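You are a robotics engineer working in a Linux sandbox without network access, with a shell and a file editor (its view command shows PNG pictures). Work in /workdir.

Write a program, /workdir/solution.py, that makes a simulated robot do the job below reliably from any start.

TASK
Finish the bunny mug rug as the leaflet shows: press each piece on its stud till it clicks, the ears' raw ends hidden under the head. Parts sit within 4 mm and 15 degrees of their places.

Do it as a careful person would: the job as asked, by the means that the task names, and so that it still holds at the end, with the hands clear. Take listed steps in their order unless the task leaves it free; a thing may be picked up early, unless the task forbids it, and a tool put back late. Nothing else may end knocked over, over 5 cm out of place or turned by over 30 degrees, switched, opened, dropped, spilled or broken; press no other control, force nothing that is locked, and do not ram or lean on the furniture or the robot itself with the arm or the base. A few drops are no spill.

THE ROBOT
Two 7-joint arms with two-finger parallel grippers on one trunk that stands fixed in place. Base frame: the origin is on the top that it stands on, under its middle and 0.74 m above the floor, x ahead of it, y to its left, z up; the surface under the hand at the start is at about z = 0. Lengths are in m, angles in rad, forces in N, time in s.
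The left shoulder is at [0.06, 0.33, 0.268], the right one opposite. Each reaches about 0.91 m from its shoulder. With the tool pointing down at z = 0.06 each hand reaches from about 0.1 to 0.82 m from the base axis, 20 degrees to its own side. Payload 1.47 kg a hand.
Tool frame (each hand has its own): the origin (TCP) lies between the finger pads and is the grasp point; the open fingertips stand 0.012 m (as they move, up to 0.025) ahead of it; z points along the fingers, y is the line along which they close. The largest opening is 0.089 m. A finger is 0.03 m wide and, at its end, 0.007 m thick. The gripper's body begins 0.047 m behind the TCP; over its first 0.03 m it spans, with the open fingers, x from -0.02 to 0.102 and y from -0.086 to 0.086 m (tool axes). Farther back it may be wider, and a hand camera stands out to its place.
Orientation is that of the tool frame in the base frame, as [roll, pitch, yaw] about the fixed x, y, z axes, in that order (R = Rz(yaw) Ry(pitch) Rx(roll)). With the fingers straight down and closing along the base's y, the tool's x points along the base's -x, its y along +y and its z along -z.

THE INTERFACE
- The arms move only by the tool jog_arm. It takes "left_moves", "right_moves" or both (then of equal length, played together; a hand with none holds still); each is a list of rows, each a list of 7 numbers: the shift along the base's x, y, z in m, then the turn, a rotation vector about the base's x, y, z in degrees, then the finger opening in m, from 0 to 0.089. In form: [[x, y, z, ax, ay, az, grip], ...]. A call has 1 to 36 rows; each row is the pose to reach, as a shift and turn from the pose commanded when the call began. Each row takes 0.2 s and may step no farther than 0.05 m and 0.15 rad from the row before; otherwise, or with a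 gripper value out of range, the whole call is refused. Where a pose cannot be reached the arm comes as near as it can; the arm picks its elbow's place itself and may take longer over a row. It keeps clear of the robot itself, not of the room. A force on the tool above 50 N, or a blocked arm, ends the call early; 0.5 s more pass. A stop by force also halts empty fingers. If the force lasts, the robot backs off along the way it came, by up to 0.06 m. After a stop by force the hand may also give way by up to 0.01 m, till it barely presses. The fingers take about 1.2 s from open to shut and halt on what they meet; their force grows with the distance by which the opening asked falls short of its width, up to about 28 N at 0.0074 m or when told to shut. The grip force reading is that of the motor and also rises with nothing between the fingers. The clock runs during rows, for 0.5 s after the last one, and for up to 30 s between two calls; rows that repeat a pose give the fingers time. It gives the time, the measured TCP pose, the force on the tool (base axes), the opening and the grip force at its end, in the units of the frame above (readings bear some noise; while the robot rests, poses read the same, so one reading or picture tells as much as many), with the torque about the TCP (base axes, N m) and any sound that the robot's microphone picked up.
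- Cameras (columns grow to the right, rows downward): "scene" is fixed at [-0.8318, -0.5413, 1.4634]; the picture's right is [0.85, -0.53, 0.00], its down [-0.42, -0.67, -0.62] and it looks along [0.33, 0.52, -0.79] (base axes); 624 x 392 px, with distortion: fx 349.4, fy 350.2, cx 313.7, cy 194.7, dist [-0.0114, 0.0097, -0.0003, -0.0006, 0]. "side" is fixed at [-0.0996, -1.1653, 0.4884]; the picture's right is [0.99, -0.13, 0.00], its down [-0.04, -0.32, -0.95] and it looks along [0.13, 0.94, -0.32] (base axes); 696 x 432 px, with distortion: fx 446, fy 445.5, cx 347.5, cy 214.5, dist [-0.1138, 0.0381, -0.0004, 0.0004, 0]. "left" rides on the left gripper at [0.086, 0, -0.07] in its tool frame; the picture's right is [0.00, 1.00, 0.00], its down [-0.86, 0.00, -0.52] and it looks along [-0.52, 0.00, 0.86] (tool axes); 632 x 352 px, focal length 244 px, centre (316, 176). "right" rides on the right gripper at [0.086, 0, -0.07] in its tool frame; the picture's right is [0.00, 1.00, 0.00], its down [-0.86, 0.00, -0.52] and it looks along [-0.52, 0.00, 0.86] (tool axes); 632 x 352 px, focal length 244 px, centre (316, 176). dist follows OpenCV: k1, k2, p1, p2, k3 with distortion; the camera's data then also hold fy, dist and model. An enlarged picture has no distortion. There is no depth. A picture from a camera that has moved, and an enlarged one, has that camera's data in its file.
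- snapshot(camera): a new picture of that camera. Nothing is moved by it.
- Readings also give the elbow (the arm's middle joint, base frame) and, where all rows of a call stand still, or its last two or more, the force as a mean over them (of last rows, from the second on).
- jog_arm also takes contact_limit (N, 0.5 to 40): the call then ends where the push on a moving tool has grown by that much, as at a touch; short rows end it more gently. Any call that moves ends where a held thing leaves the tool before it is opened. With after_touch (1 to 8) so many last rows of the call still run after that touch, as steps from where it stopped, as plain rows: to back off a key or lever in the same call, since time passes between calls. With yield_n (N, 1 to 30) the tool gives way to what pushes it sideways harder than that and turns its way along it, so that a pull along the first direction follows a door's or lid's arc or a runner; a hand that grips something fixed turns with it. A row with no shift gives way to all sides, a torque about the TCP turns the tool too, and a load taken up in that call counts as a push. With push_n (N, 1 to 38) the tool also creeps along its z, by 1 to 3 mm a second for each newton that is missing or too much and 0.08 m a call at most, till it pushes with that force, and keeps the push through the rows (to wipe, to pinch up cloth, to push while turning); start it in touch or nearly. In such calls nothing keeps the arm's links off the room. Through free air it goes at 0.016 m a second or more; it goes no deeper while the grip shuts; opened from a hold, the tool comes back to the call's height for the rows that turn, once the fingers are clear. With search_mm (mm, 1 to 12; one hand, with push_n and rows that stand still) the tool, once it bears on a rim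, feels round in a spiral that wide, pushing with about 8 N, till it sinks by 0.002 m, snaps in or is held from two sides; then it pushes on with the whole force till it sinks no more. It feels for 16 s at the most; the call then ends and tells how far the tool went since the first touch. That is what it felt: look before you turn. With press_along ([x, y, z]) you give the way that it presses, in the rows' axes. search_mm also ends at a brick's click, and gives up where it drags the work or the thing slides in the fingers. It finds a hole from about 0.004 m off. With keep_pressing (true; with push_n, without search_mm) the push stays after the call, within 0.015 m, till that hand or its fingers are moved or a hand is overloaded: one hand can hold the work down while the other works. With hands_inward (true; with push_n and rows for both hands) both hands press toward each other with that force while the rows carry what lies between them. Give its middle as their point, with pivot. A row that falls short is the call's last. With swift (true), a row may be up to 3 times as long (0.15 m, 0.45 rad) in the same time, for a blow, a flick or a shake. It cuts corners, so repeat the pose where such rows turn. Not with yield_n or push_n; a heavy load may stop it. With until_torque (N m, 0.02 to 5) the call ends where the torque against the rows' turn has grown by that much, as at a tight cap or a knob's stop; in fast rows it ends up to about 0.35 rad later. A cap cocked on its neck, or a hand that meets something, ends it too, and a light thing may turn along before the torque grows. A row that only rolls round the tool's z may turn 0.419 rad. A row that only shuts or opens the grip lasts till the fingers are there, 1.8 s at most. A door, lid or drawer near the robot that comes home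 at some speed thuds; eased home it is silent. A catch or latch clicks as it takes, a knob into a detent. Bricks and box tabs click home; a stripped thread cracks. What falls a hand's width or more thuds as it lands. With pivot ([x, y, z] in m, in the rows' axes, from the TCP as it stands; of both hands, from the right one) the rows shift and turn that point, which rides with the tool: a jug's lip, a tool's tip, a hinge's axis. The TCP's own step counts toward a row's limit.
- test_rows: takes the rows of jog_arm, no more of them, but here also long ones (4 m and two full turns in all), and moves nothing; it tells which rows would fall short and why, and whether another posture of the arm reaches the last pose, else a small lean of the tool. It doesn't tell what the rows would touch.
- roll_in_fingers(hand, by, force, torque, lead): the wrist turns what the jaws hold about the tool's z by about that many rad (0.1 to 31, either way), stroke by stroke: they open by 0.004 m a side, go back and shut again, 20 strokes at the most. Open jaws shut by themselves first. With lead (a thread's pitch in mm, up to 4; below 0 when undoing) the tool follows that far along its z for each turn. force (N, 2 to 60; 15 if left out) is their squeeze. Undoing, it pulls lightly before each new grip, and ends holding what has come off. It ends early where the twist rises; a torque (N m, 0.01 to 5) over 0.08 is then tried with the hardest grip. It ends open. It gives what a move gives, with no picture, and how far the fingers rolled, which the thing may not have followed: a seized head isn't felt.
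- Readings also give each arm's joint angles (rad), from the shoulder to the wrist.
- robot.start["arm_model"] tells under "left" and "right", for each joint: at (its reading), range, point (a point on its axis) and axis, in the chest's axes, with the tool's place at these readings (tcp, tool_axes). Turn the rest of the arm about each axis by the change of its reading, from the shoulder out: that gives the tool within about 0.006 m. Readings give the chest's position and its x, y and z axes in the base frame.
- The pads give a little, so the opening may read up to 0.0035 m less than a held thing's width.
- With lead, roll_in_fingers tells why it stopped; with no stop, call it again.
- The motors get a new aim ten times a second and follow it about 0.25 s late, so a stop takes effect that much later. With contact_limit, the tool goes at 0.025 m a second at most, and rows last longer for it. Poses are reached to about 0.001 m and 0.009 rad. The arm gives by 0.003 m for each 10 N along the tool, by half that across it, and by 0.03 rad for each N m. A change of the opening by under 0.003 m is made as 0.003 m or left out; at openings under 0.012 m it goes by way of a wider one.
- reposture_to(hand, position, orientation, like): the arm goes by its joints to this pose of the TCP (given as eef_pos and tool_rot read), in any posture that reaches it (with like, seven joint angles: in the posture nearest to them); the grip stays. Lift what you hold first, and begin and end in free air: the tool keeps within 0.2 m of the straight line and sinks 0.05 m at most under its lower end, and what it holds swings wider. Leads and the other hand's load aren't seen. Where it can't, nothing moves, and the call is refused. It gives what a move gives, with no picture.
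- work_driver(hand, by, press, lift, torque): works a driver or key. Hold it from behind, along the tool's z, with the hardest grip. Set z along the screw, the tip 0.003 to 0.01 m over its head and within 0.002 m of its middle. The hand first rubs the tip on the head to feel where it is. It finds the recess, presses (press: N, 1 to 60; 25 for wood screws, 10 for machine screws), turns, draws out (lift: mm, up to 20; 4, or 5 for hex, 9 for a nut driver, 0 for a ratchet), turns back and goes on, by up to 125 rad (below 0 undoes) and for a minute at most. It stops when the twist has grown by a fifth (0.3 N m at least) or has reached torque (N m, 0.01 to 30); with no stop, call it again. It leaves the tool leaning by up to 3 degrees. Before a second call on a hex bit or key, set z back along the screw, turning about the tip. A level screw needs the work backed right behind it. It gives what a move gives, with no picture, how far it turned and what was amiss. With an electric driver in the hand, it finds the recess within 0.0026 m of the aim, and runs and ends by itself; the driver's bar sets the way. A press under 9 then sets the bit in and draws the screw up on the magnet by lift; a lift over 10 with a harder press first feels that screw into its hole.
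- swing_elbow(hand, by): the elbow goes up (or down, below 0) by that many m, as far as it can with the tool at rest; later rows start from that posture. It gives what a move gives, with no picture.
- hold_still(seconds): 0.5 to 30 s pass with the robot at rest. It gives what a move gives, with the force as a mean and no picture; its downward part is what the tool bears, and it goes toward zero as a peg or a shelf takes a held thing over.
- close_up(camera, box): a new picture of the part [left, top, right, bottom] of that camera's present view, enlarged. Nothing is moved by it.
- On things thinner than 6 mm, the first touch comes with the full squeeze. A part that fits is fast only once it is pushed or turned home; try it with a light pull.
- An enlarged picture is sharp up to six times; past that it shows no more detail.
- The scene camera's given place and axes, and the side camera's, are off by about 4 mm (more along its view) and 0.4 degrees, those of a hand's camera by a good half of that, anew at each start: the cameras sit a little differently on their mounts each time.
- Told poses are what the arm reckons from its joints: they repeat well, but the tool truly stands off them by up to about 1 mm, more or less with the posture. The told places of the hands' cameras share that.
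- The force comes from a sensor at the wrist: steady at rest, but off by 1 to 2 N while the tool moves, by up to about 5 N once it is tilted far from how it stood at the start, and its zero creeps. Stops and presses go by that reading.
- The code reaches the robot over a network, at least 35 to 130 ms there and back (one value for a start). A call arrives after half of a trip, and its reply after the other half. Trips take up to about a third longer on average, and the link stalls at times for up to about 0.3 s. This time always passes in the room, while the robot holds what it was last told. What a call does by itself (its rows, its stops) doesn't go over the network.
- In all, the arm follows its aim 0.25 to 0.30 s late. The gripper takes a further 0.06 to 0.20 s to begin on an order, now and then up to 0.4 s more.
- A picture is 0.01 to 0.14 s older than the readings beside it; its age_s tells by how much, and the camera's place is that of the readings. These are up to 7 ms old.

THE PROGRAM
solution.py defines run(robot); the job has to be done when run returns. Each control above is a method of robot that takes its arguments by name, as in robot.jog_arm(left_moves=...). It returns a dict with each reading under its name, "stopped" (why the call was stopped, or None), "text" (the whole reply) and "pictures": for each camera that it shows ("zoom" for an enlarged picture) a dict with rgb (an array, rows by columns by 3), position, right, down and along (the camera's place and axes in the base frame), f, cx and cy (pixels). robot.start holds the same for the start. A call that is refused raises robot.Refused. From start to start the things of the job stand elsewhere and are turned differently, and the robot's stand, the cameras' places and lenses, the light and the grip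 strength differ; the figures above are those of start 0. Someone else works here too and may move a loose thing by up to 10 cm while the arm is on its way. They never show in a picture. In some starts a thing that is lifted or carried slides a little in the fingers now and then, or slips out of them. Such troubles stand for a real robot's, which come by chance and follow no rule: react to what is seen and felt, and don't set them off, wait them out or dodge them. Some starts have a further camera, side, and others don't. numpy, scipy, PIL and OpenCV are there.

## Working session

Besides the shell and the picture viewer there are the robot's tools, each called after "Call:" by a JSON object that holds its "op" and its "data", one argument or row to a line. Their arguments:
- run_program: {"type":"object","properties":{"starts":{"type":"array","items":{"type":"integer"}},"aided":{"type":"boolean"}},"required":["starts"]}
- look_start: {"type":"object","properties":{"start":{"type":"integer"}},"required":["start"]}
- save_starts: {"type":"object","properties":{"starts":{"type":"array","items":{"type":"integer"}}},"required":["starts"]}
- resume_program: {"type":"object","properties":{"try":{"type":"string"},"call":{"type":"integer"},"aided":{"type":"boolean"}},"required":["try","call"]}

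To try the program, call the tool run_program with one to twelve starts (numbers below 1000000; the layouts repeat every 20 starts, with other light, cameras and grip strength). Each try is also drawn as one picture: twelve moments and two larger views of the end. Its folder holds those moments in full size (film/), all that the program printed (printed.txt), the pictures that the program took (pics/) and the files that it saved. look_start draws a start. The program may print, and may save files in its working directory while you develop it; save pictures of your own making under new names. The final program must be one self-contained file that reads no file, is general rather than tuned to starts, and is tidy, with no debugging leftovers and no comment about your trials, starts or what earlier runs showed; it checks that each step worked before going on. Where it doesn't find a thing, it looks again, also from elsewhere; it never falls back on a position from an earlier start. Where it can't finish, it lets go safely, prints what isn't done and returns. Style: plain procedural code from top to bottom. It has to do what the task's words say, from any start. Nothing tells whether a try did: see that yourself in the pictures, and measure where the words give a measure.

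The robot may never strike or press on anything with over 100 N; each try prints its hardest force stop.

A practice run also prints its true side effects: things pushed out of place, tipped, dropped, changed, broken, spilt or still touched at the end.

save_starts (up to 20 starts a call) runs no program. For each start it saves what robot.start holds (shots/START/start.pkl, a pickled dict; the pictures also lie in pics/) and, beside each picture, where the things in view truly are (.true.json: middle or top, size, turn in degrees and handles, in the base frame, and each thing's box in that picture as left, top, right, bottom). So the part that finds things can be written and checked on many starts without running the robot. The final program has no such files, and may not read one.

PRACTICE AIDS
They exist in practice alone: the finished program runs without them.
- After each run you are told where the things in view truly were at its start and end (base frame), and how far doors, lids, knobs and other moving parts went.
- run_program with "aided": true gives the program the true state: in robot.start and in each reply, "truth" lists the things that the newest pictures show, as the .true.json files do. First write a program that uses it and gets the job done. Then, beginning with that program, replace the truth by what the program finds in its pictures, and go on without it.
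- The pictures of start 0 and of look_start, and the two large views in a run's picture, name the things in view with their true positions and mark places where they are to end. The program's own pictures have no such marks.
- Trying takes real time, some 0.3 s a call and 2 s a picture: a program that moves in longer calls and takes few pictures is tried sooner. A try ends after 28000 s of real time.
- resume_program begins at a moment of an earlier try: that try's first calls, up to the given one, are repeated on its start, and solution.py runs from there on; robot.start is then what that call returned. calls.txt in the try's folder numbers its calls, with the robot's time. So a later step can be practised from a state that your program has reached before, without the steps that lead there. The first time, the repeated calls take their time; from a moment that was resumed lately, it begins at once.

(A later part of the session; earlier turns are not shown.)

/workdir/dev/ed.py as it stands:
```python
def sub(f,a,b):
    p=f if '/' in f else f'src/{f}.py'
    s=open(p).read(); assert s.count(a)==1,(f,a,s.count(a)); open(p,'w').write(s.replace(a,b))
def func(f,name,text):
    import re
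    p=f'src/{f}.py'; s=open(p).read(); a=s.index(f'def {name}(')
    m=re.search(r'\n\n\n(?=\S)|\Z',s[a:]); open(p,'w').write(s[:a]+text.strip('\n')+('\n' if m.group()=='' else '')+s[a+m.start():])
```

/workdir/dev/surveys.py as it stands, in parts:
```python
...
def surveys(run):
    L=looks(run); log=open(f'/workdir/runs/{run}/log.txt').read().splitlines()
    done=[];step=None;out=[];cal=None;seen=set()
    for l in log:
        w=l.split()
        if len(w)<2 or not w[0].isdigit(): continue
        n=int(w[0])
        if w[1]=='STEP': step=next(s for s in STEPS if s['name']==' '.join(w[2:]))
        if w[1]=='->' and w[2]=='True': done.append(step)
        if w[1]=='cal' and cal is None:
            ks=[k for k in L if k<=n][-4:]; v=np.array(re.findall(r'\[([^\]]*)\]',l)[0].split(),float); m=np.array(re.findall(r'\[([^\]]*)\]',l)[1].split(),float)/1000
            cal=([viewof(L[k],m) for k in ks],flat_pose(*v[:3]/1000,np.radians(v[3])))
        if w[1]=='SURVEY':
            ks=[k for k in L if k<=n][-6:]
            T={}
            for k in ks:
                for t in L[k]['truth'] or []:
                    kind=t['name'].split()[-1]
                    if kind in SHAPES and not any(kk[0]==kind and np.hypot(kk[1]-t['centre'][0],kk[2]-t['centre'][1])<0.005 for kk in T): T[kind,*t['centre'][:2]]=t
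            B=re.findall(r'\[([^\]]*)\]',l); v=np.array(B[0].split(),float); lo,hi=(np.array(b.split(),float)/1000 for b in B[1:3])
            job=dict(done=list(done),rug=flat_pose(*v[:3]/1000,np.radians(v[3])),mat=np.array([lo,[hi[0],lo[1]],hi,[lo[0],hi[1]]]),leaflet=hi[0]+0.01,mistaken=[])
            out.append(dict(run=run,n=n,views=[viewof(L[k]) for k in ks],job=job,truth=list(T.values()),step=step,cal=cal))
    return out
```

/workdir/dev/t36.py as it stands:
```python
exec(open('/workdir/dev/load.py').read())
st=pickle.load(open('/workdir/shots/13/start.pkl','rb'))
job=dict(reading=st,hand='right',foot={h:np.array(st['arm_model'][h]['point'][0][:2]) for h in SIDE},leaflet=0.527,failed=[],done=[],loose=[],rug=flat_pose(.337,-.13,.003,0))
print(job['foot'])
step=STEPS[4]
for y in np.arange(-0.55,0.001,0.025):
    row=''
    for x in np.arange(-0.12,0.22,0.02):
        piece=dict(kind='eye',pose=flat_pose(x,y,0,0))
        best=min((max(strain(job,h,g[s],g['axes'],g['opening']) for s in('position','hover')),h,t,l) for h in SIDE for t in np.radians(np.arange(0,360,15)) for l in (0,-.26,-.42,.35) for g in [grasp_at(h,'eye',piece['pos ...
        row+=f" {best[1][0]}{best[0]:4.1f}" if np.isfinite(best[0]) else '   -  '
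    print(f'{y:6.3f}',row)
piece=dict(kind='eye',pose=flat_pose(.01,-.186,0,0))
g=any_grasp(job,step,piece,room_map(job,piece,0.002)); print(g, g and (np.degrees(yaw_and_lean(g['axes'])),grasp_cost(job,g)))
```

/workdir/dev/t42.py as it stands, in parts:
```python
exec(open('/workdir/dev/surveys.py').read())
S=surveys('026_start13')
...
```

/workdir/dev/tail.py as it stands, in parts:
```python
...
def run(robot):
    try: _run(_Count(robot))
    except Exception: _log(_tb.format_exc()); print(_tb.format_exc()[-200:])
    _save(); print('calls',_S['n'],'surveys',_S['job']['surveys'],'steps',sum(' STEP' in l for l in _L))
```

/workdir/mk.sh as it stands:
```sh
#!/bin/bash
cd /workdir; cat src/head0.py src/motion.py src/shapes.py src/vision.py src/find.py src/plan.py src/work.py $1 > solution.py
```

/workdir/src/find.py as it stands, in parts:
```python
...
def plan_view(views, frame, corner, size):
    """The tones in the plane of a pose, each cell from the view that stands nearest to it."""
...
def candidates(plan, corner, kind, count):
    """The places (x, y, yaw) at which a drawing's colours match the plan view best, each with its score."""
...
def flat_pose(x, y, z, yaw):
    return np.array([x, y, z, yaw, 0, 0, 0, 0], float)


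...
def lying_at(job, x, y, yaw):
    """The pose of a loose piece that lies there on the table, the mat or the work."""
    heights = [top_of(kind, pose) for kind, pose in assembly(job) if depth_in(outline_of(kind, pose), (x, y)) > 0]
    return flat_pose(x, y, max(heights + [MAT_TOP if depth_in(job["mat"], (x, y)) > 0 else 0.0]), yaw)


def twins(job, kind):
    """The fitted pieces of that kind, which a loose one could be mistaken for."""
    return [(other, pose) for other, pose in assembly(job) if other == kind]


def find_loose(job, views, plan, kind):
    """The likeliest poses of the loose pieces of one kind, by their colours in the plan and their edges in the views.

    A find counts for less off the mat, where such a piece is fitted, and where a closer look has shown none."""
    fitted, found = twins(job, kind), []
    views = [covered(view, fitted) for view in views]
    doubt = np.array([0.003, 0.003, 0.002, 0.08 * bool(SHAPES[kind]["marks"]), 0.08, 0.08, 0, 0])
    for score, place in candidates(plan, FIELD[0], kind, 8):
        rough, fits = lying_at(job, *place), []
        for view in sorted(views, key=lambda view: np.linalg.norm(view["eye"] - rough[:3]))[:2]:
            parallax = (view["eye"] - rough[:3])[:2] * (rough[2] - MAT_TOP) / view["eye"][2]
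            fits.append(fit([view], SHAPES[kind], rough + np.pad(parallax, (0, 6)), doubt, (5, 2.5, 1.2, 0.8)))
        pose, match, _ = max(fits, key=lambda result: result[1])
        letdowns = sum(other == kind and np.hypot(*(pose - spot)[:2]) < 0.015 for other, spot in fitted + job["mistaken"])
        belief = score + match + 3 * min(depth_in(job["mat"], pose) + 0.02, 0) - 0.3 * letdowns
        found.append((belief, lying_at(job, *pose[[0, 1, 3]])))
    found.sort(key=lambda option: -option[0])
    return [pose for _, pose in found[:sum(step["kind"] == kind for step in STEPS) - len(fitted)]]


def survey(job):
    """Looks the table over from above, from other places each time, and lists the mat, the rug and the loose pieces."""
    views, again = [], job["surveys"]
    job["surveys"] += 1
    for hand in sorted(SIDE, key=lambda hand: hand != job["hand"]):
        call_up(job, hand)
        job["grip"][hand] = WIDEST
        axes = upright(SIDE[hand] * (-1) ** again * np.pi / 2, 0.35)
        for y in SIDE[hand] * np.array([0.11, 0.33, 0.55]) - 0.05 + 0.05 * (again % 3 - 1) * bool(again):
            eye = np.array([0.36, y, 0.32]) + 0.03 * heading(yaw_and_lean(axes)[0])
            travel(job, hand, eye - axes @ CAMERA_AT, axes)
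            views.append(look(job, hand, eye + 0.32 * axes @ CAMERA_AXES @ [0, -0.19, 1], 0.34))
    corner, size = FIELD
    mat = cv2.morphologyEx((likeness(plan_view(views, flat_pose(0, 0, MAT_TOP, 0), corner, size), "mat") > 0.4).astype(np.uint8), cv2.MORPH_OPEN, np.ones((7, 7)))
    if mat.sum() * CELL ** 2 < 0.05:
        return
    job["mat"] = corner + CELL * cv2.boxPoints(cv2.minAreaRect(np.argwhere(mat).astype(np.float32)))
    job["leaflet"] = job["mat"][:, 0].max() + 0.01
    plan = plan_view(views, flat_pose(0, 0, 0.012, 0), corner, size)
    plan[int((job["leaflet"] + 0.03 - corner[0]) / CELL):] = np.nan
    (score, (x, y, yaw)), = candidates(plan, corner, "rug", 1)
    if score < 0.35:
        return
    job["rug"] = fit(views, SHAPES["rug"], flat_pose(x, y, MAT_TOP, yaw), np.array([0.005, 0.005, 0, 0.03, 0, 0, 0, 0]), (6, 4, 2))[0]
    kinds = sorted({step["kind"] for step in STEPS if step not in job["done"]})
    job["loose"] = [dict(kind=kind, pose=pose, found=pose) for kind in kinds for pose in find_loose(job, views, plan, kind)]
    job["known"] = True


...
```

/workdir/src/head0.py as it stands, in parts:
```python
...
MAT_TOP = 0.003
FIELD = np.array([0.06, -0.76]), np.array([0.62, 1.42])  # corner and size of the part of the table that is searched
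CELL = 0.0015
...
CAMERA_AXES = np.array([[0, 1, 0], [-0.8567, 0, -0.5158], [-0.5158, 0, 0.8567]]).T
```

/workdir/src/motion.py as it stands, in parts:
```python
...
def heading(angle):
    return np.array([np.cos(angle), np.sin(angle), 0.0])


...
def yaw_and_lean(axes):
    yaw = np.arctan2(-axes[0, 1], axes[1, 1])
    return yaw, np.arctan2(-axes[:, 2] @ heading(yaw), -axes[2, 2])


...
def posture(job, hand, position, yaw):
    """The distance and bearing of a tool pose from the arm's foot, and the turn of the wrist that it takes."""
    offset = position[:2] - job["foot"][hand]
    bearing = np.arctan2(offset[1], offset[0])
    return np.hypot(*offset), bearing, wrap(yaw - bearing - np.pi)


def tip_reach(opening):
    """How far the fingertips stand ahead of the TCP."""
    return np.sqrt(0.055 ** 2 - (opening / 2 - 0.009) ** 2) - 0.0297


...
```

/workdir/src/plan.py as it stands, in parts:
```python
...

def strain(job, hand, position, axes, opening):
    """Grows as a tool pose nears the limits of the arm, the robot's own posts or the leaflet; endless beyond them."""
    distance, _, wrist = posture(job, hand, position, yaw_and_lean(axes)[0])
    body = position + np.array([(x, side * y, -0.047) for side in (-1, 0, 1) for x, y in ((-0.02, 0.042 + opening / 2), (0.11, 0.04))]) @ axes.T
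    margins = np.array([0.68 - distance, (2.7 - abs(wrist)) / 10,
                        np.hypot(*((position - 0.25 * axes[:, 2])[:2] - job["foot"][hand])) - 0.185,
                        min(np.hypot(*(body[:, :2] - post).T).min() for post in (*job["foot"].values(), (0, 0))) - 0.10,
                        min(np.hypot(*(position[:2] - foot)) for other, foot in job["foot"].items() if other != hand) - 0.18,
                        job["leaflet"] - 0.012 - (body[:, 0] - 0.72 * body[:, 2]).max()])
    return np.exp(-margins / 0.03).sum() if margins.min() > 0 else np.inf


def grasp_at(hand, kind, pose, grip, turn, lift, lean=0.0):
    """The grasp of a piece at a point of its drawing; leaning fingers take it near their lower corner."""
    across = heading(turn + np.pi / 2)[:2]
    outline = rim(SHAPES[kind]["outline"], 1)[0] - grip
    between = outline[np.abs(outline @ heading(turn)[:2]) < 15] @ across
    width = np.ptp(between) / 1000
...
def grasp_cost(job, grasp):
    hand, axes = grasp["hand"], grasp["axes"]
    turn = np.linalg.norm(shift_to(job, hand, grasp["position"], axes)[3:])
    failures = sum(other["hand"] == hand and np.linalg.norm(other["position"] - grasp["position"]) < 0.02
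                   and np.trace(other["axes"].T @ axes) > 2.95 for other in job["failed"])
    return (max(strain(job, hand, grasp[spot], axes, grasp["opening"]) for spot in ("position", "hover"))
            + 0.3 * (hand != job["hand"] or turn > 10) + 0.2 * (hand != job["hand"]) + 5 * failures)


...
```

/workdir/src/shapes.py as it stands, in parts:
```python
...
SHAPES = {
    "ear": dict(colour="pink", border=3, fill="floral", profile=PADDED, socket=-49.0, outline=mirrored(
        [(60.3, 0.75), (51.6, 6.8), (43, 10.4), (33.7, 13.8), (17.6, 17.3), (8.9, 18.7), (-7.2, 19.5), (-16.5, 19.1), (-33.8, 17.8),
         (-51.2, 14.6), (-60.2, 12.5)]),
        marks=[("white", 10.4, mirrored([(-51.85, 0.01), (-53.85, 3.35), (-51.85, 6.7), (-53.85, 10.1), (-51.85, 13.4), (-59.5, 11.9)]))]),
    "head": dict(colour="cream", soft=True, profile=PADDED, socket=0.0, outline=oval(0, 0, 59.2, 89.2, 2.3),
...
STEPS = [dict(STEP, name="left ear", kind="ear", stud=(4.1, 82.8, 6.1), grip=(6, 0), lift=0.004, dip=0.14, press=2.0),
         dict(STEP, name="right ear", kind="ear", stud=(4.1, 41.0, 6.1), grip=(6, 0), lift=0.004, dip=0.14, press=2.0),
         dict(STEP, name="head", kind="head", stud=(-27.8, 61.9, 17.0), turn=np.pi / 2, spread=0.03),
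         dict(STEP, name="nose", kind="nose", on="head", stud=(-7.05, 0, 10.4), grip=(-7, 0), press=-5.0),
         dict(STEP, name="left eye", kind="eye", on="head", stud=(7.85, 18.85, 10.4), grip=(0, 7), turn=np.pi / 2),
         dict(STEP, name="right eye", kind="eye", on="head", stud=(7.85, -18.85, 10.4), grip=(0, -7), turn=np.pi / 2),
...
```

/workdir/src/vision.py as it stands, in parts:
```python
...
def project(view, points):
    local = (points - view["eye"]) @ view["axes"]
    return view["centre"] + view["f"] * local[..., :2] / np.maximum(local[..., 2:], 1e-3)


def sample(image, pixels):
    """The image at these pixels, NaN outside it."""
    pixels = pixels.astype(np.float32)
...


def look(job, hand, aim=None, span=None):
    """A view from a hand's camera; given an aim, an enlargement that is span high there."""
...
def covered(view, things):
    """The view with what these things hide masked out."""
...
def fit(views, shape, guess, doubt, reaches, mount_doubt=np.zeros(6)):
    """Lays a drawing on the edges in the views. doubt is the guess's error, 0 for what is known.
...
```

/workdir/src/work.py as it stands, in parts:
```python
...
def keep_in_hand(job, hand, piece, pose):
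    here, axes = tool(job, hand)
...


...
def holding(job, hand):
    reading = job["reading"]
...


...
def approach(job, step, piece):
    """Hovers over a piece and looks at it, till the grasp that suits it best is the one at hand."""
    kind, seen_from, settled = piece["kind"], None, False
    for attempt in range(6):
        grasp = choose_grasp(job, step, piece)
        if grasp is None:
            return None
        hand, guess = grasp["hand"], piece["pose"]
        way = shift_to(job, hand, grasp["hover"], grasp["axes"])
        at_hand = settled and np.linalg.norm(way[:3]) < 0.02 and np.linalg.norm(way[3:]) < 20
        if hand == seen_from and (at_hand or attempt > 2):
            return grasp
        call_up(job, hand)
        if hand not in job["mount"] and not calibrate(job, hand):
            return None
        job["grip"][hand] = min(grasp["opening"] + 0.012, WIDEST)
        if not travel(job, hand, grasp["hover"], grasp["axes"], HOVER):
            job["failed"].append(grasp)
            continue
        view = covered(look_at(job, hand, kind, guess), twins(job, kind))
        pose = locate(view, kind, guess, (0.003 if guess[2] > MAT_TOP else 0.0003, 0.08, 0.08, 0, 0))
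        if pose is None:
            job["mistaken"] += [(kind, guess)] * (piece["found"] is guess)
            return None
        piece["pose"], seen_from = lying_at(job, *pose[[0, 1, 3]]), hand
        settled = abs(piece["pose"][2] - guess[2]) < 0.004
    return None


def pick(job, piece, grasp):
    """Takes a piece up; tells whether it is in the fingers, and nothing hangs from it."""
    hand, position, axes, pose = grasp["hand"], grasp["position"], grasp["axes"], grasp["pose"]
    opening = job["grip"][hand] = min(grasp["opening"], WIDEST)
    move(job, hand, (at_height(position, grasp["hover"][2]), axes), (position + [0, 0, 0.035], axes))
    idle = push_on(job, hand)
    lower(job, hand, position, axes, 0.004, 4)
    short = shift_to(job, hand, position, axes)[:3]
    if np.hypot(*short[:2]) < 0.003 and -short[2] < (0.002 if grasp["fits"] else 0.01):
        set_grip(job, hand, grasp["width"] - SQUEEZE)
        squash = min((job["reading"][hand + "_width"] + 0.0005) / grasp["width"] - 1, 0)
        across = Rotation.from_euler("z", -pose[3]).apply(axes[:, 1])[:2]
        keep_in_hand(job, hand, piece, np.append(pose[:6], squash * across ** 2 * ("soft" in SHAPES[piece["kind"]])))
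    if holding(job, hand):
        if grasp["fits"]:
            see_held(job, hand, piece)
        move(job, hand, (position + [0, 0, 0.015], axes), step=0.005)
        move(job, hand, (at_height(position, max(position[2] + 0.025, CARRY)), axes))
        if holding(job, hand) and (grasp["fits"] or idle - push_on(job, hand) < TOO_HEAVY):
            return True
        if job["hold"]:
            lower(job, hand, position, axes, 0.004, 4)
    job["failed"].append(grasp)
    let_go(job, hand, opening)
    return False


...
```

```bash
cd /workdir; python3 - <<'E'
exec(open('dev/ed.py').read())
sub('head0','FIELD = np.array([0.06, -0.76]), np.array([0.62, 1.42])','FIELD = np.array([-0.1, -0.76]), np.array([0.78, 1.42])')
func('find','find_loose','''
def find_loose(job, views, plan, kind):
    """The likeliest poses of the loose pieces of one kind, by their colours in the plan and their edges in the views.

    A find counts for more on the bare mat, and for less where such a piece is fitted or has turned out not to be."""
    fitted, found = twins(job, kind), []
    views = [covered(view, fitted) for view in views]
    doubt = np.array([0.003, 0.003, 0.002, 0.08 * bool(SHAPES[kind]["marks"]), 0.08, 0.08, 0, 0])
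    options = [(score, lying_at(job, *place)) for score, place in candidates(plan, FIELD[0], kind, 80)]
    off_mat, on_mat = ([option for option in options if (option[1][2] > 0) == on] for on in (False, True))
    for score, rough in on_mat[:7] + off_mat[:4]:
        showing = [view for view in views if sample(view["hidden"], project(view, rough[None, None, :3])) == 0]
        fits = [(rough, 0.0)]
        for view in sorted(showing, key=lambda view: np.linalg.norm(view["eye"] - rough[:3]))[:3]:
            parallax = (view["eye"] - rough[:3])[:2] * (rough[2] - MAT_TOP) / view["eye"][2]
            fits.append(fit([view], SHAPES[kind], rough + np.pad(parallax, (0, 6)), doubt, (5, 2.5, 1.2, 0.8))[:2])
        pose, match = max(fits, key=lambda result: result[1])
        letdowns = sum(other == kind and np.hypot(*(pose - spot)[:2]) < 0.015 for other, spot in fitted + job["mistaken"])
        found.append((score + match + 0.2 * (rough[2] == MAT_TOP) - 0.3 * letdowns, lying_at(job, *pose[[0, 1, 3]])))
    found.sort(key=lambda option: -option[0])
    return [pose for _, pose in found[:sum(step["kind"] == kind for step in STEPS) - len(fitted)]]


def search_plan(job, views):
    """The plan view at the height of the pieces' tops, without the leaflet and the robot's posts."""
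    corner, size = FIELD
    plan = plan_view(views, flat_pose(0, 0, 0.012, 0), corner, size)
    plan[int((job["leaflet"] + 0.03 - corner[0]) / CELL):] = np.nan
    cells = corner + CELL * np.moveaxis(np.indices(plan.shape[:2]), 0, -1)
    for post in posts(job):
        plan[np.linalg.norm(cells - post, axis=-1) < 0.075] = np.nan
    return plan
''')
sub('find','''            eye = np.array([0.36, y, 0.32])''','''            eye = np.array([0.33, y, 0.32])''')
sub('find','''            views.append(look(job, hand, eye + 0.32 * axes @ CAMERA_AXES @ [0, -0.19, 1], 0.34))''',
'''            views += [look(job, hand, eye + 0.32 * axes @ CAMERA_AXES @ [x, -0.19, 1], 0.34) for x in (-0.5, 0.5)]''')
sub('find','''    plan = plan_view(views, flat_pose(0, 0, 0.012, 0), corner, size)
    plan[int((job["leaflet"] + 0.03 - corner[0]) / CELL):] = np.nan
    (score''','''    plan = search_plan(job, views)
    (score''')
sub('motion','''def tip_reach(''','''def posts(job):
    """Where the arms' feet and the trunk stand."""
    return [*job["foot"].values(), np.zeros(2)]


def tip_reach(''')
func('plan','strain','''
def strain(job, hand, position, axes, opening):
    """Grows as a tool pose nears the limits of the arm, the robot's posts or the leaflet; endless beyond them."""
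    distance, bearing, wrist = posture(job, hand, position, yaw_and_lean(axes)[0])
    foot, outward = job["foot"][hand], heading(bearing)[:2]
    corners = [(x, side * y, -0.047) for side in (-1, 0, 1) for x, y in ((-0.02, 0.042 + opening / 2), (0.11, 0.04))]
    body = position + np.array(corners) @ axes.T
    margins = np.array([
        0.68 - distance,                                                            # the arm's length
        (2.7 - abs(wrist)) / 10,                                                    # the wrist's turn
        np.hypot(*((position - 0.25 * axes[:, 2])[:2] - foot)) - 0.185,             # the elbow's fold
        np.hypot(*(foot + np.clip(-foot @ outward, 0, distance) * outward)) - 0.08,  # the arm beside the trunk
        np.hypot(*(position[:2] - foot * [1, -1])) - 0.18,                          # the other arm
        min(np.hypot(*(body[:, :2] - post).T).min() for post in posts(job)) - 0.10,
        job["leaflet"] - 0.012 - (body[:, 0] - 0.72 * body[:, 2]).max()])
    return np.exp(-margins / 0.03).sum() if margins.min() > 0 else np.inf
''')
sub('plan','''    return (max(strain(job, hand, grasp[spot], axes, grasp["opening"]) for spot in ("position", "hover"))
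''','''    way_in = [grasp["hover"] + [ahead, 0, 0] for ahead in np.arange(0, max(0.2 - grasp["hover"][0], 0.01), 0.04)]
    return (max(strain(job, hand, spot, axes, grasp["opening"]) for spot in way_in + [grasp["position"]])
''')
sub('work','''        keep_in_hand(job, hand, piece, np.append(pose[:6], squash * across ** 2 * ("soft" in SHAPES[piece["kind"]])))
''','''        keep_in_hand(job, hand, piece, np.append(pose[:6], squash * across ** 2 * ("soft" in SHAPES[piece["kind"]])))
        if not holding(job, hand):
            job["mistaken"].append((piece["kind"], pose))
            job["known"] = False
''')
sub('work','''        if grasp is None:
            return None
        hand, guess = grasp["hand"], piece["pose"]
''','''        if grasp is None:
            job["mistaken"].append((kind, piece["pose"]))
            return None
        hand, guess = grasp["hand"], piece["pose"]
''')
sub('dev/surveys.py',"ks=[k for k in L if k<=n][-6:]\n            T","ks=[k for k in L if k<=n][-(6 if int(run[:3])<=26 else 12):]\n            T")
E
python3 dev/t36.py | tail -22; ./mk.sh dev/tail.py
```

```text
-0.500  r 0.0 r 0.0 r 0.0 r 0.0 r 0.1 r 0.1 r 0.1 r 0.1 r 0.1 r 0.2 r 0.1 r 0.1 r 0.1 r 0.1 r 0.1 r 0.0 r 0.0
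-0.475  r 0.0 r 0.0 r 0.1 r 0.1 r 0.1 r 0.2 r 0.2 r 0.3 r 0.3 r 0.4 r 0.3 r 0.3 r 0.2 r 0.2 r 0.1 r 0.1 r 0.1
-0.450  r 0.0 r 0.1 r 0.1 r 0.2 r 0.2 r 0.4 r 0.5 r 0.7 r 0.8 r 0.8 r 0.8 r 0.7 r 0.5 r 0.4 r 0.2 r 0.2 r 0.1
-0.425  r 0.1 r 0.1 r 0.2 r 0.3 r 0.4 r 0.7 r 1.0 r 1.4   -     -     -   r 1.4 r 1.0 r 0.7 r 0.4 r 0.3 r 0.2
-0.400  r 0.1 r 0.1 r 0.2 r 0.4 r 0.8 r 1.3   -     -     -     -     -     -     -   r 1.3 r 0.8 r 0.4 r 0.2
-0.375  r 0.1 r 0.2 r 0.3 r 0.6 r 1.1   -     -     -     -     -     -     -     -     -   r 1.1 r 0.6 r 0.3
-0.350  r 0.1 r 0.2 r 0.4 r 0.8 r 1.5   -     -     -     -     -     -     -     -     -   r 1.5 r 0.8 r 0.4
-0.325  r 0.1 r 0.2 r 0.4 r 0.8 r 1.6   -     -     -     -     -     -     -     -     -   r 1.6 r 0.8 r 0.4
-0.300  r 0.1 r 0.2 r 0.4 r 0.7 r 1.4   -     -     -     -     -     -     -     -     -   r 1.4 r 0.7 r 0.4
-0.275  r 0.1 r 0.2 r 0.3 r 0.5 r 1.0   -     -     -     -     -     -     -     -     -   r 1.0 r 0.5 r 0.3
-0.250  r 0.1 r 0.1 r 0.2 r 0.4 r 0.6 r 1.0 r 1.6   -     -     -     -     -   r 1.6 r 1.0 r 0.6 r 0.4 r 0.2
-0.225  r 0.1 r 0.1 r 0.1 r 0.2 r 0.4 r 0.6 r 0.8 r 1.3 r 1.3 r 1.3 r 1.3 r 1.1 r 0.8 r 0.5 r 0.4 r 0.2 r 0.1
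-0.200  r 0.1 r 0.1 r 0.2 r 0.2 r 0.3 r 0.5 r 0.7 r 1.1 r 1.3 r 0.9 r 0.7 r 0.5 r 0.4 r 0.3 r 0.2 r 0.1 r 0.1
-0.175  r 0.1 r 0.2 r 0.2 r 0.4 r 0.5 r 0.5 r 0.7 r 0.9 r 0.9 r 0.7 r 0.5 r 0.4 r 0.2 r 0.1 r 0.1 r 0.1 r 0.0
-0.150  r 0.1 r 0.2 r 0.3 r 0.5 r 0.8 r 0.9 r 1.1 r 1.1 r 1.1 r 0.8 r 0.6 r 0.5 r 0.3 r 0.2 r 0.1 r 0.1 r 0.0
-0.125  r 0.2 r 0.3 r 0.5 r 0.8 r 1.2 r 1.7 r 2.3   -     -   r 1.3 r 1.0 r 0.7 r 0.4 r 0.2 r 0.1 r 0.1 r 0.1
-0.100  r 0.3 r 0.5 r 0.7 r 1.1 r 1.8   -     -     -     -   r 2.0 r 1.3 r 0.7 r 0.4 r 0.3 r 0.1 r 0.1 r 0.1
-0.075  r 0.4 r 0.7 r 1.1   -     -     -     -     -     -     -   r 1.4 r 0.9 r 0.5 r 0.3 r 0.2 r 0.1 r 0.1
-0.050  r 0.6 r 1.0   -     -     -     -     -     -     -     -     -   r 1.1 r 0.6 r 0.3 r 0.2 r 0.1 r 0.1
-0.025  r 0.8 r 1.4   -     -     -     -     -     -     -     -     -   r 1.4 r 0.7 r 0.4 r 0.2 r 0.1 r 0.1
 0.000  l 1.0 l 1.7   -     -     -     -     -     -     -     -     -   l 1.5 l 0.8 l 0.4 l 0.2 l 0.1 l 0.1
None None
```

Call:
{"op": "run_program", "data": {
  "starts": [13,1,18],
  "aided": true
}}

```text
start 13: the program ran to its end; ended at 776 s after 500 calls; force stops 0; side effects: none; picture: runs/027_start13/film.png
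truly, at the start (base frame, m): padded floral ear middle [0.422, 0.152, 0.008], turned 6.0 degrees; padded floral ear middle [0.287, -0.468, 0.008], turned -25.0 degrees; felt paw middle [0.311, 0.086, 0.008], turned 168.0 degrees; felt paw middle [0.17, -0.222, 0.008], turned 150.0 degrees; dotted bow middle [0.498, 0.197, 0.008], turned -1.0 degrees; felt carrot middle [0.163, -0.456, 0.008], turned -124.0 degrees; felt bunny head middle [0.209, 0.179, 0.01], turned 107.0 degrees; button eye middle [0.185, -0.112, 0.008], turned 176.0 degrees; button nose middle [0.402, -0.494, 0.008], turned 53.0 degrees; bunny mug rug middle [0.337, -0.13, 0.014], turned -90.0 degrees; teal class mat middle [0.332, -0.13, 0.002], turned -90.0 degrees; leaflet middle [0.627, -0.13, 0.133], turned -90.0 degrees
truly, at the end (base frame, m): padded floral ear middle [0.389, -0.047, 0.015], turned -90.0 degrees; padded floral ear middle [0.39, -0.088, 0.015], turned -89.0 degrees; felt paw middle [0.26, -0.023, 0.015], turned -90.0 degrees; felt paw middle [0.261, -0.115, 0.015], turned -89.0 degrees; dotted bow middle [0.261, -0.069, 0.015], turned -90.0 degrees; felt carrot middle [0.367, -0.141, 0.015], turned -89.0 degrees; felt bunny head middle [0.309, -0.068, 0.028], turned -90.0 degrees; button eye middle [0.317, -0.049, 0.036], turned -99.0 degrees; button eye middle [0.317, -0.087, 0.036], turned 79.0 degrees; button nose middle [0.302, -0.068, 0.036], turned -36.0 degrees; red fabric middle [0.264, -0.673, 0.021], its own corners [[0.326, -0.725, 0.014], [0.272, -0.579, 0.003], [0.265, -0.715, 0.045], [0.242, -0.832, 0.001]], 20% lying open
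Every piece has clicked; all are in place.
calls 500 surveys 1 steps 15

start 1: the program ran to its end; ended at 1309 s after 857 calls; force stops 0; side effects: none; picture: runs/027_start1/film.png
truly, at the start (base frame, m): padded floral ear middle [0.456, 0.261, 0.008], turned -168.0 degrees; padded floral ear middle [0.236, -0.334, 0.008], turned 167.0 degrees; felt paw middle [0.282, 0.278, 0.008], turned -175.0 degrees; felt paw middle [0.204, -0.129, 0.008], turned -64.0 degrees; dotted bow middle [0.239, 0.027, 0.008], turned 53.0 degrees; felt carrot middle [0.33, -0.36, 0.008], turned -143.0 degrees; felt bunny head middle [0.212, 0.157, 0.01], turned 158.0 degrees; button eye middle [0.149, -0.248, 0.005], turned 134.0 degrees; button nose middle [0.456, -0.383, 0.008], turned 120.0 degrees; leaflet middle [0.677, -0.03, 0.133], turned -90.0 degrees; bunny mug rug middle [0.387, -0.03, 0.014], turned -90.0 degrees; teal class mat middle [0.382, -0.03, 0.002], turned -90.0 degrees
truly, at the end (base frame, m): padded floral ear middle [0.419, 0.066, 0.015], turned -83.0 degrees; padded floral ear middle [0.423, 0.021, 0.015], turned -87.0 degrees; felt paw middle [0.288, 0.078, 0.015], turned -85.0 degrees; felt paw middle [0.296, -0.014, 0.015], turned -84.0 degrees; dotted bow middle [0.292, 0.032, 0.015], turned 95.0 degrees; felt carrot middle [0.404, -0.032, 0.015], turned -86.0 degrees; felt bunny head middle [0.34, 0.036, 0.028], turned -85.0 degrees; button eye middle [0.35, 0.018, 0.036], turned -72.0 degrees; button eye middle [0.346, 0.056, 0.036], turned 133.0 degrees; button nose middle [0.333, 0.036, 0.036], turned 37.0 degrees; red fabric middle [0.314, -0.573, 0.021], its own corners [[0.376, -0.625, 0.014], [0.322, -0.479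, 0.003], [0.314, -0.615, 0.045], [0.292, -0.732, 0.001]], 20% lying open
Every piece has clicked; all are in place.
calls 857 surveys 2 steps 31

start 18: the program ran to its end; ended at 724 s after 478 calls; force stops 0; side effects: none; picture: runs/027_start18/film.png
truly, at the start (base frame, m): padded floral ear middle [0.436, 0.424, 0.008], turned -22.0 degrees; padded floral ear middle [0.451, -0.153, 0.008], turned -68.0 degrees; felt paw middle [0.517, 0.348, 0.008], turned -34.0 degrees; felt paw middle [0.248, -0.233, 0.008], turned -162.0 degrees; dotted bow middle [0.527, 0.24, 0.008], turned -126.0 degrees; felt carrot middle [0.189, -0.135, 0.008], turned 67.0 degrees; felt bunny head middle [0.302, 0.399, 0.01], turned 46.0 degrees; button eye middle [0.459, -0.292, 0.008], turned 94.0 degrees; bunny mug rug middle [0.387, 0.07, 0.014], turned -90.0 degrees; leaflet middle [0.677, 0.07, 0.133], turned -90.0 degrees; teal class mat middle [0.382, 0.07, 0.002], turned -90.0 degrees
truly, at the end (base frame, m): padded floral ear middle [0.442, 0.153, 0.015], turned -89.0 degrees; padded floral ear middle [0.442, 0.11, 0.015], turned -90.0 degrees; felt paw middle [0.314, 0.177, 0.015], turned -90.0 degrees; felt paw middle [0.313, 0.085, 0.015], turned -91.0 degrees; dotted bow middle [0.313, 0.131, 0.015], turned -90.0 degrees; felt carrot middle [0.419, 0.057, 0.015], turned -89.0 degrees; felt bunny head middle [0.361, 0.131, 0.028], turned -90.0 degrees; button eye middle [0.369, 0.15, 0.036], turned -119.0 degrees; button eye middle [0.369, 0.112, 0.036], turned 94.0 degrees; button nose middle [0.354, 0.131, 0.036], turned -9.0 degrees; red fabric middle [0.314, -0.473, 0.021], its own corners [[0.376, -0.525, 0.014], [0.322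, -0.379, 0.003], [0.314, -0.515, 0.045], [0.292, -0.632, 0.001]], 20% lying open
Every piece has clicked; all are in place.
calls 478 surveys 1 steps 13
```

```bash
cd /workdir; ./odd 027_start13 027_start1 027_start18; grep -m1 SURVEY runs/027_start13/log.txt
```

```text
== 027_start13
[left ear] 48 ! reposture_to [] [-0.349, -0.644, 0.258, 2.381, 0.159, 1.389, -0.171]
[left ear] 68 see ear [-1.9 0.7 -0.4 -0. -1.1 0.1] @ [390 -46 46 0] m 70 T(388,-47,z45,y0,t1)
[left ear] 74 put down [415.8 62.1 3. -0.5] tip 0.0
[head] 163 lower left [-0.3 -0.3 7.] F[0.3 0.4 0.1] w51.1 g4.1
[head] 170 put down [176.4 -27.7 3. -0.1] tip 0.0
[nose] 219 see nose [1. -0. -0. 0. -0.1 -0.] @ [299 -68 47 0] m 49 T(298,-69,z45,y54,t1)
[nose] 222 see nose [-0. 0.1 -0. 0. -0. -0.] @ [300 -67 43 0] m 48 T(298,-68,z41,y54,t1)
[nose] 225 ! stopped in row 3 (right hand): the force on the tool changed by as much as was asked; the commanded pose now lies on the row's line, as far alon
[left eye] 248 ! stopped in row 3 (right hand): the force on the tool changed by as much as was asked; the commanded pose now lies on the row's line, as far alon
[right eye] 254 grasp right SHIFT r0.151 wrist-62 lean-0.42 W13.5
[right eye] 265 put down [176.7 -162.7 3. 0.6] tip 0.0
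[right eye] 284 ! stopped in row 5 (right hand): the force on the tool changed by as much as was asked; the commanded pose now lies on the row's line, as far alon
[right paw] 349 grasp right SHIFT r0.155 wrist15 lean-0.42 W29.8
[right paw] 360 put down [175.8 -178.5 3. -119.8] tip 0.0
[carrot] 398 grasp right SHIFT r0.158 wrist17 lean-0.26 W24.6
[carrot] 410 put down [176.4 -478.4 3. -34.2] tip 0.0
== 027_start1
[left ear] 61 pick False F[0.4 0.4 -0.1] w48.8 g0.1
[left ear] 65 ! reposture_to [] [-0.351, -0.648, 0.26, 2.382, 0.159, 1.391, -0.168]
[left ear] 96 SURVEY True  bow(238,26) carrot(326,-358) ear(235,-333) ear(396,243) eye(252,-116) eye(147,-247) head(214,157) nose(450,-381) paw(283,276) paw(203,
[left ear] 114 see ear [-2.1 -1.7 -0.3 0. -1. -0.] @ [440 52 46 0] m 71 T(437,52,z46,y0,t0)
[left ear] 120 put down [437.5 148.7 3. 0.3] tip 0.0
[left ear] 127 see ear [0.4 -1.8 0.1 0.3 -0.5 0.] @ [438 149 3 0] m 90 T(437,148,z3,y1,t0)
[right ear] 175 grasp right SHIFT r0.174 wrist-100 lean0.35 W39.0
[right ear] 186 put down [272.6 -286.2 3. -103.3] tip 0.0
[right ear] 199 see ear [-2.7 1.1 -0.2 0.2 -0.8 -0.1] @ [437 9 47 0] m 75 T(435,10,z47,y1,t0)
[right ear] 205 put down [437.2 148.8 3. 0.7] tip 0.0
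[right ear] 229 press_home False
[right ear] 232 grasp right SHIFT r0.543 wrist-42 lean-0.00 W27.8
[right ear] 244 put down [527.7 -0.9 3. 86.3] tip 0.0
[right ear] 257 see ear [-2.2 -0.8 -0.3 -0.1 -0.8 0.1] @ [436 14 47 1] m 72 T(434,13,z46,y0,t1)
[right ear] 263 put down [437.3 164.6 3. 0.6] tip 0.0
[right ear] 287 press_home False
[right ear] 290 grasp right SHIFT r0.545 wrist-40 lean-0.00 W27.8
[right ear] 301 put down [422.6 164.6 3. -0.9] tip 0.0
[right ear] 325 press_home False
[right ear] 328 grasp right SHIFT r0.546 wrist-39 lean-0.00 W27.8
[right ear] 340 put down [526.6 13.9 3. 90.] tip 0.0
[right ear] 354 see ear [-1.5 -1.8 -0.3 -0.1 -1.2 -0.] @ [432 20 46 3] m 75 T(431,18,z45,y3,t0)
[right ear] 366 press_home False
[right ear] 369 grasp right SHIFT r0.546 wrist-39 lean-0.00 W27.8
[right ear] 380 put down [527.4 13.9 3. -88.9] tip 0.0
[right ear] 393 see ear [-2.2 1.1 -0.3 0.1 -0.7 -0.1] @ [430 22 46 4] m 73 T(428,23,z45,y4,t0)
[right ear] 400 put down [527.8 14. 3. 94.3] tip 0.0
[head] 445 ! stopped in row 21 (right hand): the held thing left the tool []
[head] 450 locate head [-5.7 5.8 8.1 -6.5 -3.3 1.1] @ [346 38 10 4] s0.70 m 46 T(344,38,z22,y2,t4)
[head] 454 locate head [1. -9.8 9.6 8.1 -3.8 -1.3] @ [340 43 10 -2] s0.66 m 47 T(344,38,z22,y2,t4)
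[head] 454 grasp right SHIFT r0.453 wrist14 lean-0.26 W59.2
[head] 466 put down [301.9 178.5 3. 6.] tip 0.0
[head] 506 press [3, 9, 13, 18, 20, 23, 28, 32, 35, 0]
[head] 506 press_home False
[head] 517 grasp right SHIFT r0.462 wrist43 lean-0.00 W59.2
[head] 529 put down [331.9 179. 3. 4.9] tip 0.0
[nose] 571 see nose [-1.8 0.1 0. 0. 0. -0.] @ [455 -384 3 90] m 61 T(454,-383,z3,y-149,t0)
[right eye] 632 grasp right SHIFT r0.120 wrist2 lean-0.42 W13.5
[right eye] 643 put down [227.2 -211.5 3. -0.] tip 0.0
[right eye] 657 see eye [-2. 0.5 -0. 0. -0. -0.] @ [347 16 47 6] m 82 T(347,17,z48,y18,t0)
[right eye] 662 ! stopped in row 6 (right hand): the force on the tool changed by as much as was asked; the commanded pose now lies on the row's line, as far alon
[left paw] 684 see paw [-1.2 -2.5 -0. 0.3 -0.3 -0.1] @ [285 75 47 6] m 87 T(283,74,z47,y6,t1)
[right paw] 708 grasp left SHIFT r0.483 wrist83 lean-0.00 W29.8
[right paw] 720 put down [226.7 -136.5 3. 26.] tip 0.0
[right paw] 727 see paw [1. -1.8 -0. -0.1 -1.2 0.] @ [227 -138 3 25] m 87 T(227,-138,z3,y25,t0)
[bow] 795 grasp right SHIFT r0.399 wrist-10 lean-0.00 W22.2
[bow] 807 put down [227.3 13.9 3. -6.7] tip 0.0
== 027_start18
[head] 136 see head [2.6 0.1 0. -0.1 0.3 0.1] @ [358 129 49 0] m 77 T(359,131,z49,y0,t0)
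[nose] 160 grasp left SHIFT r0.321 wrist81 lean-0.42 W15.3
[nose] 171 put down [228.7 7.2 3. -0.2] tip 0.0
[left eye] 215 see eye [2.1 0.3 -0. 0. 0. -0.] @ [366 150 48 1] m 83 T(367,151,z48,y-29,t0)
[right paw] 333 see paw [-0. -1.9 -0. -0.2 -0.2 -0.2] @ [313 86 46 0] m 87 T(311,85,z46,y-1,t0)
[carrot] 357 grasp left SHIFT r0.495 wrist64 lean-0.00 W19.4
[carrot] 368 put down [229. -142.2 3. 156.4] tip 0.0
[bow] 417 grasp left SHIFT r0.477 wrist-114 lean-0.00 W22.2
[bow] 428 put down [529. 247.9 3. -65.4] tip 0.0
 37 SURVEY True rug [ 335.6 -129.8    3.     0.1] mat [ 146. -508.] [518. 251.] bow(498,199) carrot(163,-456) ear(419,152) ear(288,-464) eye(183,-111) eye(20,-187) head(209,181) nose(402,-492) paw(171,-221) paw(311,87)
```

```bash
cd /workdir; sed 's/  */ /g; s/ 0\. 0\. \]/]/; s/\[ /[/g; s/ \]/]/g' runs/027_start1/log.txt | awk '$1+0>=128 && $1+0<=335' | cut -c1-150
```

```text
129 pick True F[0.5 0.3 -0.1] w38.9 g22.7
132 seat rug [-0.2 0.1 0.1 -0. -0.1 -0.] @ [387 -31 3 0] m 89 T(387,-30,z3,y0,t0)
133 see ear [-1. -0.2 -0.2 -0.1 -0.9 0.] @ [440 52 47 0] m 72 T(438,53,z47,y0,t0)
135 seat rug [0.1 -0.2 0.1 0. -0. -0.] @ [387 -31 3 0] m 84 T(387,-30,z3,y0,t0)
136 see ear [0.5 -0. -0. 0.1 0.6 -0.1] @ [441 51 24 -1] m 72 T(440,53,z23,y0,t0)
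138 lower left [0.6 -0.5 0.2] F[0.8 0.1 2.] w38.9 g22.4
142 seat rug [-1.2 -0.6 -0.1 0.3 -0. -0.] @ [387 -32 4 0] m 82 T(386,-31,z3,y0,t0)
143 see ear [-1.3 1. -0.3 1.8 1.4 0.2] @ [440 51 11 0] m 89 T(438,54,z10,y2,t1)
147 lower left [0.7 0.3 3.4] F[0.3 0. 0.6] w0.0 g22.0
151 ! None ['heard: snap']
152 press [4, 10, 13, 17, 0]
152 press_home True
152 -> True t 304.3
152 STEP right ear
170 cal right True [384.8 -31.7 3.6 0.4] [-2.2 -0.1 -3.3 2.3 -1.8 -2.] 85
175 locate ear [-0. -2.1 0.2 0.8 2.2 -0.4] @ [235 -333 3 256] s0.69 m 82 T(236,-334,z3,y-103,t0)
175 grasp right SHIFT r0.174 wrist-100 lean0.35 W39.0
177 lower left [0.3 0.5 0.1] F[0.1 0.8 -0.1] w48.8 g0.0
180 pick True F[0. 0.8 -0.3] w38.3 g24.3
184 lower left [0.5 -0.1 1.9] F[-0.2 0.7 0.5] w38.3 g24.2
186 put down [272.6 -286.2 3. -103.3] tip 0.0
186 -> False t 376.2
186 STEP right ear
189 locate ear [-0.6 0.6 0.3 0.2 0.5 -0.] @ [273 -286 3 -103] s0.71 m 78 T(273,-284,z3,y-103,t0)
189 grasp right fits r0.214 wrist-113 lean-0.00 W39.0
191 lower left [-0.1 -0. 0.8] F[-0.1 0.2 -0.2] w48.5 g0.2
193 see ear [-1.2 0.1 0.2 0.1 -0.5 0.1] @ [272 -286 3 -103] m 73 T(272,-284,z3,y-103,t0)
195 pick True F[-0.2 0. -0.3] w38.9 g24.0
198 seat rug [0. 0.1 -0.1 -0.] @ [385 -32 4 0] m 91 T(386,-31,z3,y0,t0)
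199 see ear [-2.7 1.1 -0.2 0.2 -0.8 -0.1] @ [437 9 47 0] m 75 T(435,10,z47,y1,t0)
203 lower left [0.3 -0.1 3.6] F[-0.3 -0.1 0.6] w38.9 g24.9
205 put down [437.2 148.8 3. 0.7] tip 0.0
205 -> False t 404.6
205 STEP right ear
208 locate ear [0.2 -0.3 0.3 0.1 0.7 0.2] @ [437 149 3 1] s0.71 m 75 T(438,149,z3,y1,t0)
208 grasp right fits r0.613 wrist-50 lean-0.00 W39.0
210 lower left [-0.2 -0.5 -0.1] F[0.2 -0.1 0.1] w48.5 g0.0
212 see ear [0.5 -0.5 0.2 -0.2 -0.2 0.1] @ [437 149 3 1] m 85 T(438,148,z3,y1,t0)
214 pick True F[0.1 0. -0.3] w38.9 g23.4
217 seat rug [0.1 0.1 0.3 0. 0.1 0.] @ [385 -32 4 0] m 94 T(386,-31,z3,y0,t0)
218 see ear [-0.7 0. -0.2 0.1 -0.9 -0.2] @ [437 10 46 1] m 74 T(437,10,z46,y1,t0)
220 seat rug [-0.2 0.1 -0.3 -0. -0. -0.] @ [385 -32 4 0] m 88 T(386,-31,z3,y0,t0)
221 see ear [0.4 0. -0. -0.1 0.6 0.1] @ [438 10 23 1] m 73 T(439,10,z23,y1,t0)
224 lower left [0.4 -0.2 2.1] F[0.7 0. 0.9] w38.9 g23.0
228 seat rug [-1.4 3.1 0.2 0.5 0. -0.1] @ [385 -31 4 0] m 81 T(384,-28,z3,y1,t0)
229 see ear [-0.9 0.1 0.2 -3.8 1.4 -0.6] @ [438 10 11 0] m 85 T(437,10,z10,y-3,t1)
229 press_home False
229 -> False t 431.2
229 STEP right ear
232 locate ear [0.5 -0.1 1. -0. 1.3 0.1] @ [437 10 10 -3] s0.60 m 83 T(437,10,z10,y-3,t1)
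232 grasp right SHIFT r0.543 wrist-42 lean-0.00 W27.8
234 lower left [-0.1 0.4 0.1] F[0. 0.1 -0.2] w37.6 g0.1
237 pick True F[0.2 -0.1 -0.3] w27.7 g23.6
242 lower left [0.6 0.1 2.7] F[-0.2 -0.2 0.5] w27.7 g23.3
244 put down [527.7 -0.9 3. 86.3] tip 0.0
244 -> False t 457.4
244 STEP right ear
247 locate ear [-1.3 0.5 0.3 0.5 0.9 -0.2] @ [528 -1 3 86] s0.69 m 75 T(527,-1,z3,y87,t0)
247 grasp right fits r0.575 wrist51 lean-0.00 W39.0
249 lower left [0.4 -0.6 -0.1] F[0.3] w49.2 g0.0
251 see ear [-0.4 0.7 0.2 -0. -0.2 0.] @ [526 0 3 87] m 74 T(527,-1,z3,y86,t0)
253 pick True F[-0.3 -0.1 -0.8] w38.9 g22.8
256 seat rug [0.3 -0.1 -0.3 -0. 0.1 0.1] @ [383 -28 4 1] m 95 T(384,-28,z3,y1,t0)
257 see ear [-2.2 -0.8 -0.3 -0.1 -0.8 0.1] @ [436 14 47 1] m 72 T(434,13,z46,y0,t1)
261 lower left [0.4 0.7 3.7] F[0.2 0. 0.7] w38.9 g23.0
263 put down [437.3 164.6 3. 0.6] tip 0.0
263 -> False t 486.2
263 STEP right ear
266 locate ear [1. 0.2 0.3 -0.1 0.8 -1.] @ [437 165 3 1] s0.70 m 80 T(438,165,z3,y0,t0)
266 grasp right fits r0.627 wrist-52 lean-0.00 W39.0
268 lower left [-0.1 -0.3 -0.6] F[0.1 0.1 -0.2] w48.8 g0.1
270 see ear [0.3 -0.2 0.3 -0.2 -0.1 0.1] @ [438 165 3 1] m 82 T(438,165,z3,y0,t0)
272 pick True F[-0.3 -0.1 -0.1] w38.9 g25.6
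275 seat rug [-0.2 0. 0.2 -0.1 0.1 0.] @ [384 -28 3 1] m 94 T(384,-28,z3,y1,t0)
276 see ear [-1.3 -0. -0.2 0.1 -0.9 -0.] @ [437 13 46 1] m 76 T(436,13,z46,y1,t0)
278 seat rug [0.1 -0.2 -0.1 0.1 0. -0.] @ [383 -28 4 1] m 84 T(384,-28,z3,y1,t0)
279 see ear [1. -0. -0. -0.1 0.7 0.] @ [435 13 24 1] m 75 T(436,14,z23,y1,t0)
282 lower left [0.6 -0.3 2.3] F[0.5 -0.1 0.] w38.9 g25.2
286 seat rug [-0.3 1.7 0.1 1.6 0.1 -0.] @ [384 -29 4 1] m 83 T(384,-26,z3,y2,t0)
287 see ear [-0.4 0.1 0.2 -1.9 1.4 0.1] @ [436 13 11 1] m 85 T(436,14,z10,y-1,t1)
287 press_home False
287 -> False t 512.9
287 STEP right ear
290 locate ear [0.3 0.1 1.4 0. 1.2 0.] @ [436 13 10 -1] s0.61 m 83 T(436,14,z10,y-1,t1)
290 grasp right SHIFT r0.545 wrist-40 lean-0.00 W27.8
292 lower left [0.7 0.5 0.3] F[-0.1 -0.1 -0.1] w37.6 g0.1
295 pick True F[0. 0.1 0.] w27.1 g23.7
299 lower left [0.5 0.4 2.2] F[0.9 0.1 2.5] w26.7 g22.6
301 put down [422.6 164.6 3. -0.9] tip 0.0
301 -> False t 536.5
301 STEP right ear
304 locate ear [-0.8 -0.6 0.3 -0.5 0.3 -0.1] @ [423 165 3 -1] s0.71 m 83 T(422,164,z3,y-2,t0)
304 grasp right fits r0.616 wrist-55 lean-0.00 W39.0
306 lower left [0.3 0.1 0.1] F[-0.2 -0.2 -0.2] w48.8 g0.0
308 see ear [0.4 -0. 0.2 -0.1 -0.3 0.1] @ [422 164 3 -1] m 81 T(422,164,z3,y-2,t0)
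310 pick True F[0.1 0. -0.3] w38.9 g24.2
313 seat rug [-0.1 -0.1 -0.1 0. 0.1 0.] @ [383 -27 4 3] m 93 T(384,-27,z3,y2,t0)
314 see ear [-1. 0.2 -0.2 0.1 -0.7 0.1] @ [435 16 46 2] m 72 T(434,17,z46,y2,t0)
316 seat rug [-0.2 0. -0. 0. 0. -0.] @ [383 -27 4 3] m 85 T(384,-27,z3,y2,t0)
317 see ear [0.7 0.3 -0. -0.1 0.6 0.] @ [434 16 23 3] m 75 T(435,17,z23,y2,t0)
320 lower left [0.4 0.2 1.9] F[0.1 -0.1 0.2] w38.9 g24.5
324 seat rug [-0.9 2.4 0.4 1. 0.1 -0.] @ [383 -27 3 3] m 84 T(383,-24,z3,y3,t0)
325 see ear [-0.7 -0.1 0.2 -2.4 1.6 -0.4] @ [434 16 11 3] m 86 T(433,17,z10,y0,t1)
325 press_home False
325 -> False t 563.4
325 STEP right ear
328 locate ear [0.3 0.1 1.1 -0. 1.3 0.3] @ [433 16 10 0] s0.61 m 84 T(433,17,z10,y0,t1)
328 grasp right SHIFT r0.546 wrist-39 lean-0.00 W27.8
330 lower left [0.2 -0.3 -0.2] F[0.1 0. -0.2] w37.6 g0.0
333 pick True F[0.1 0. -0.4] w27.1 g23.3
```

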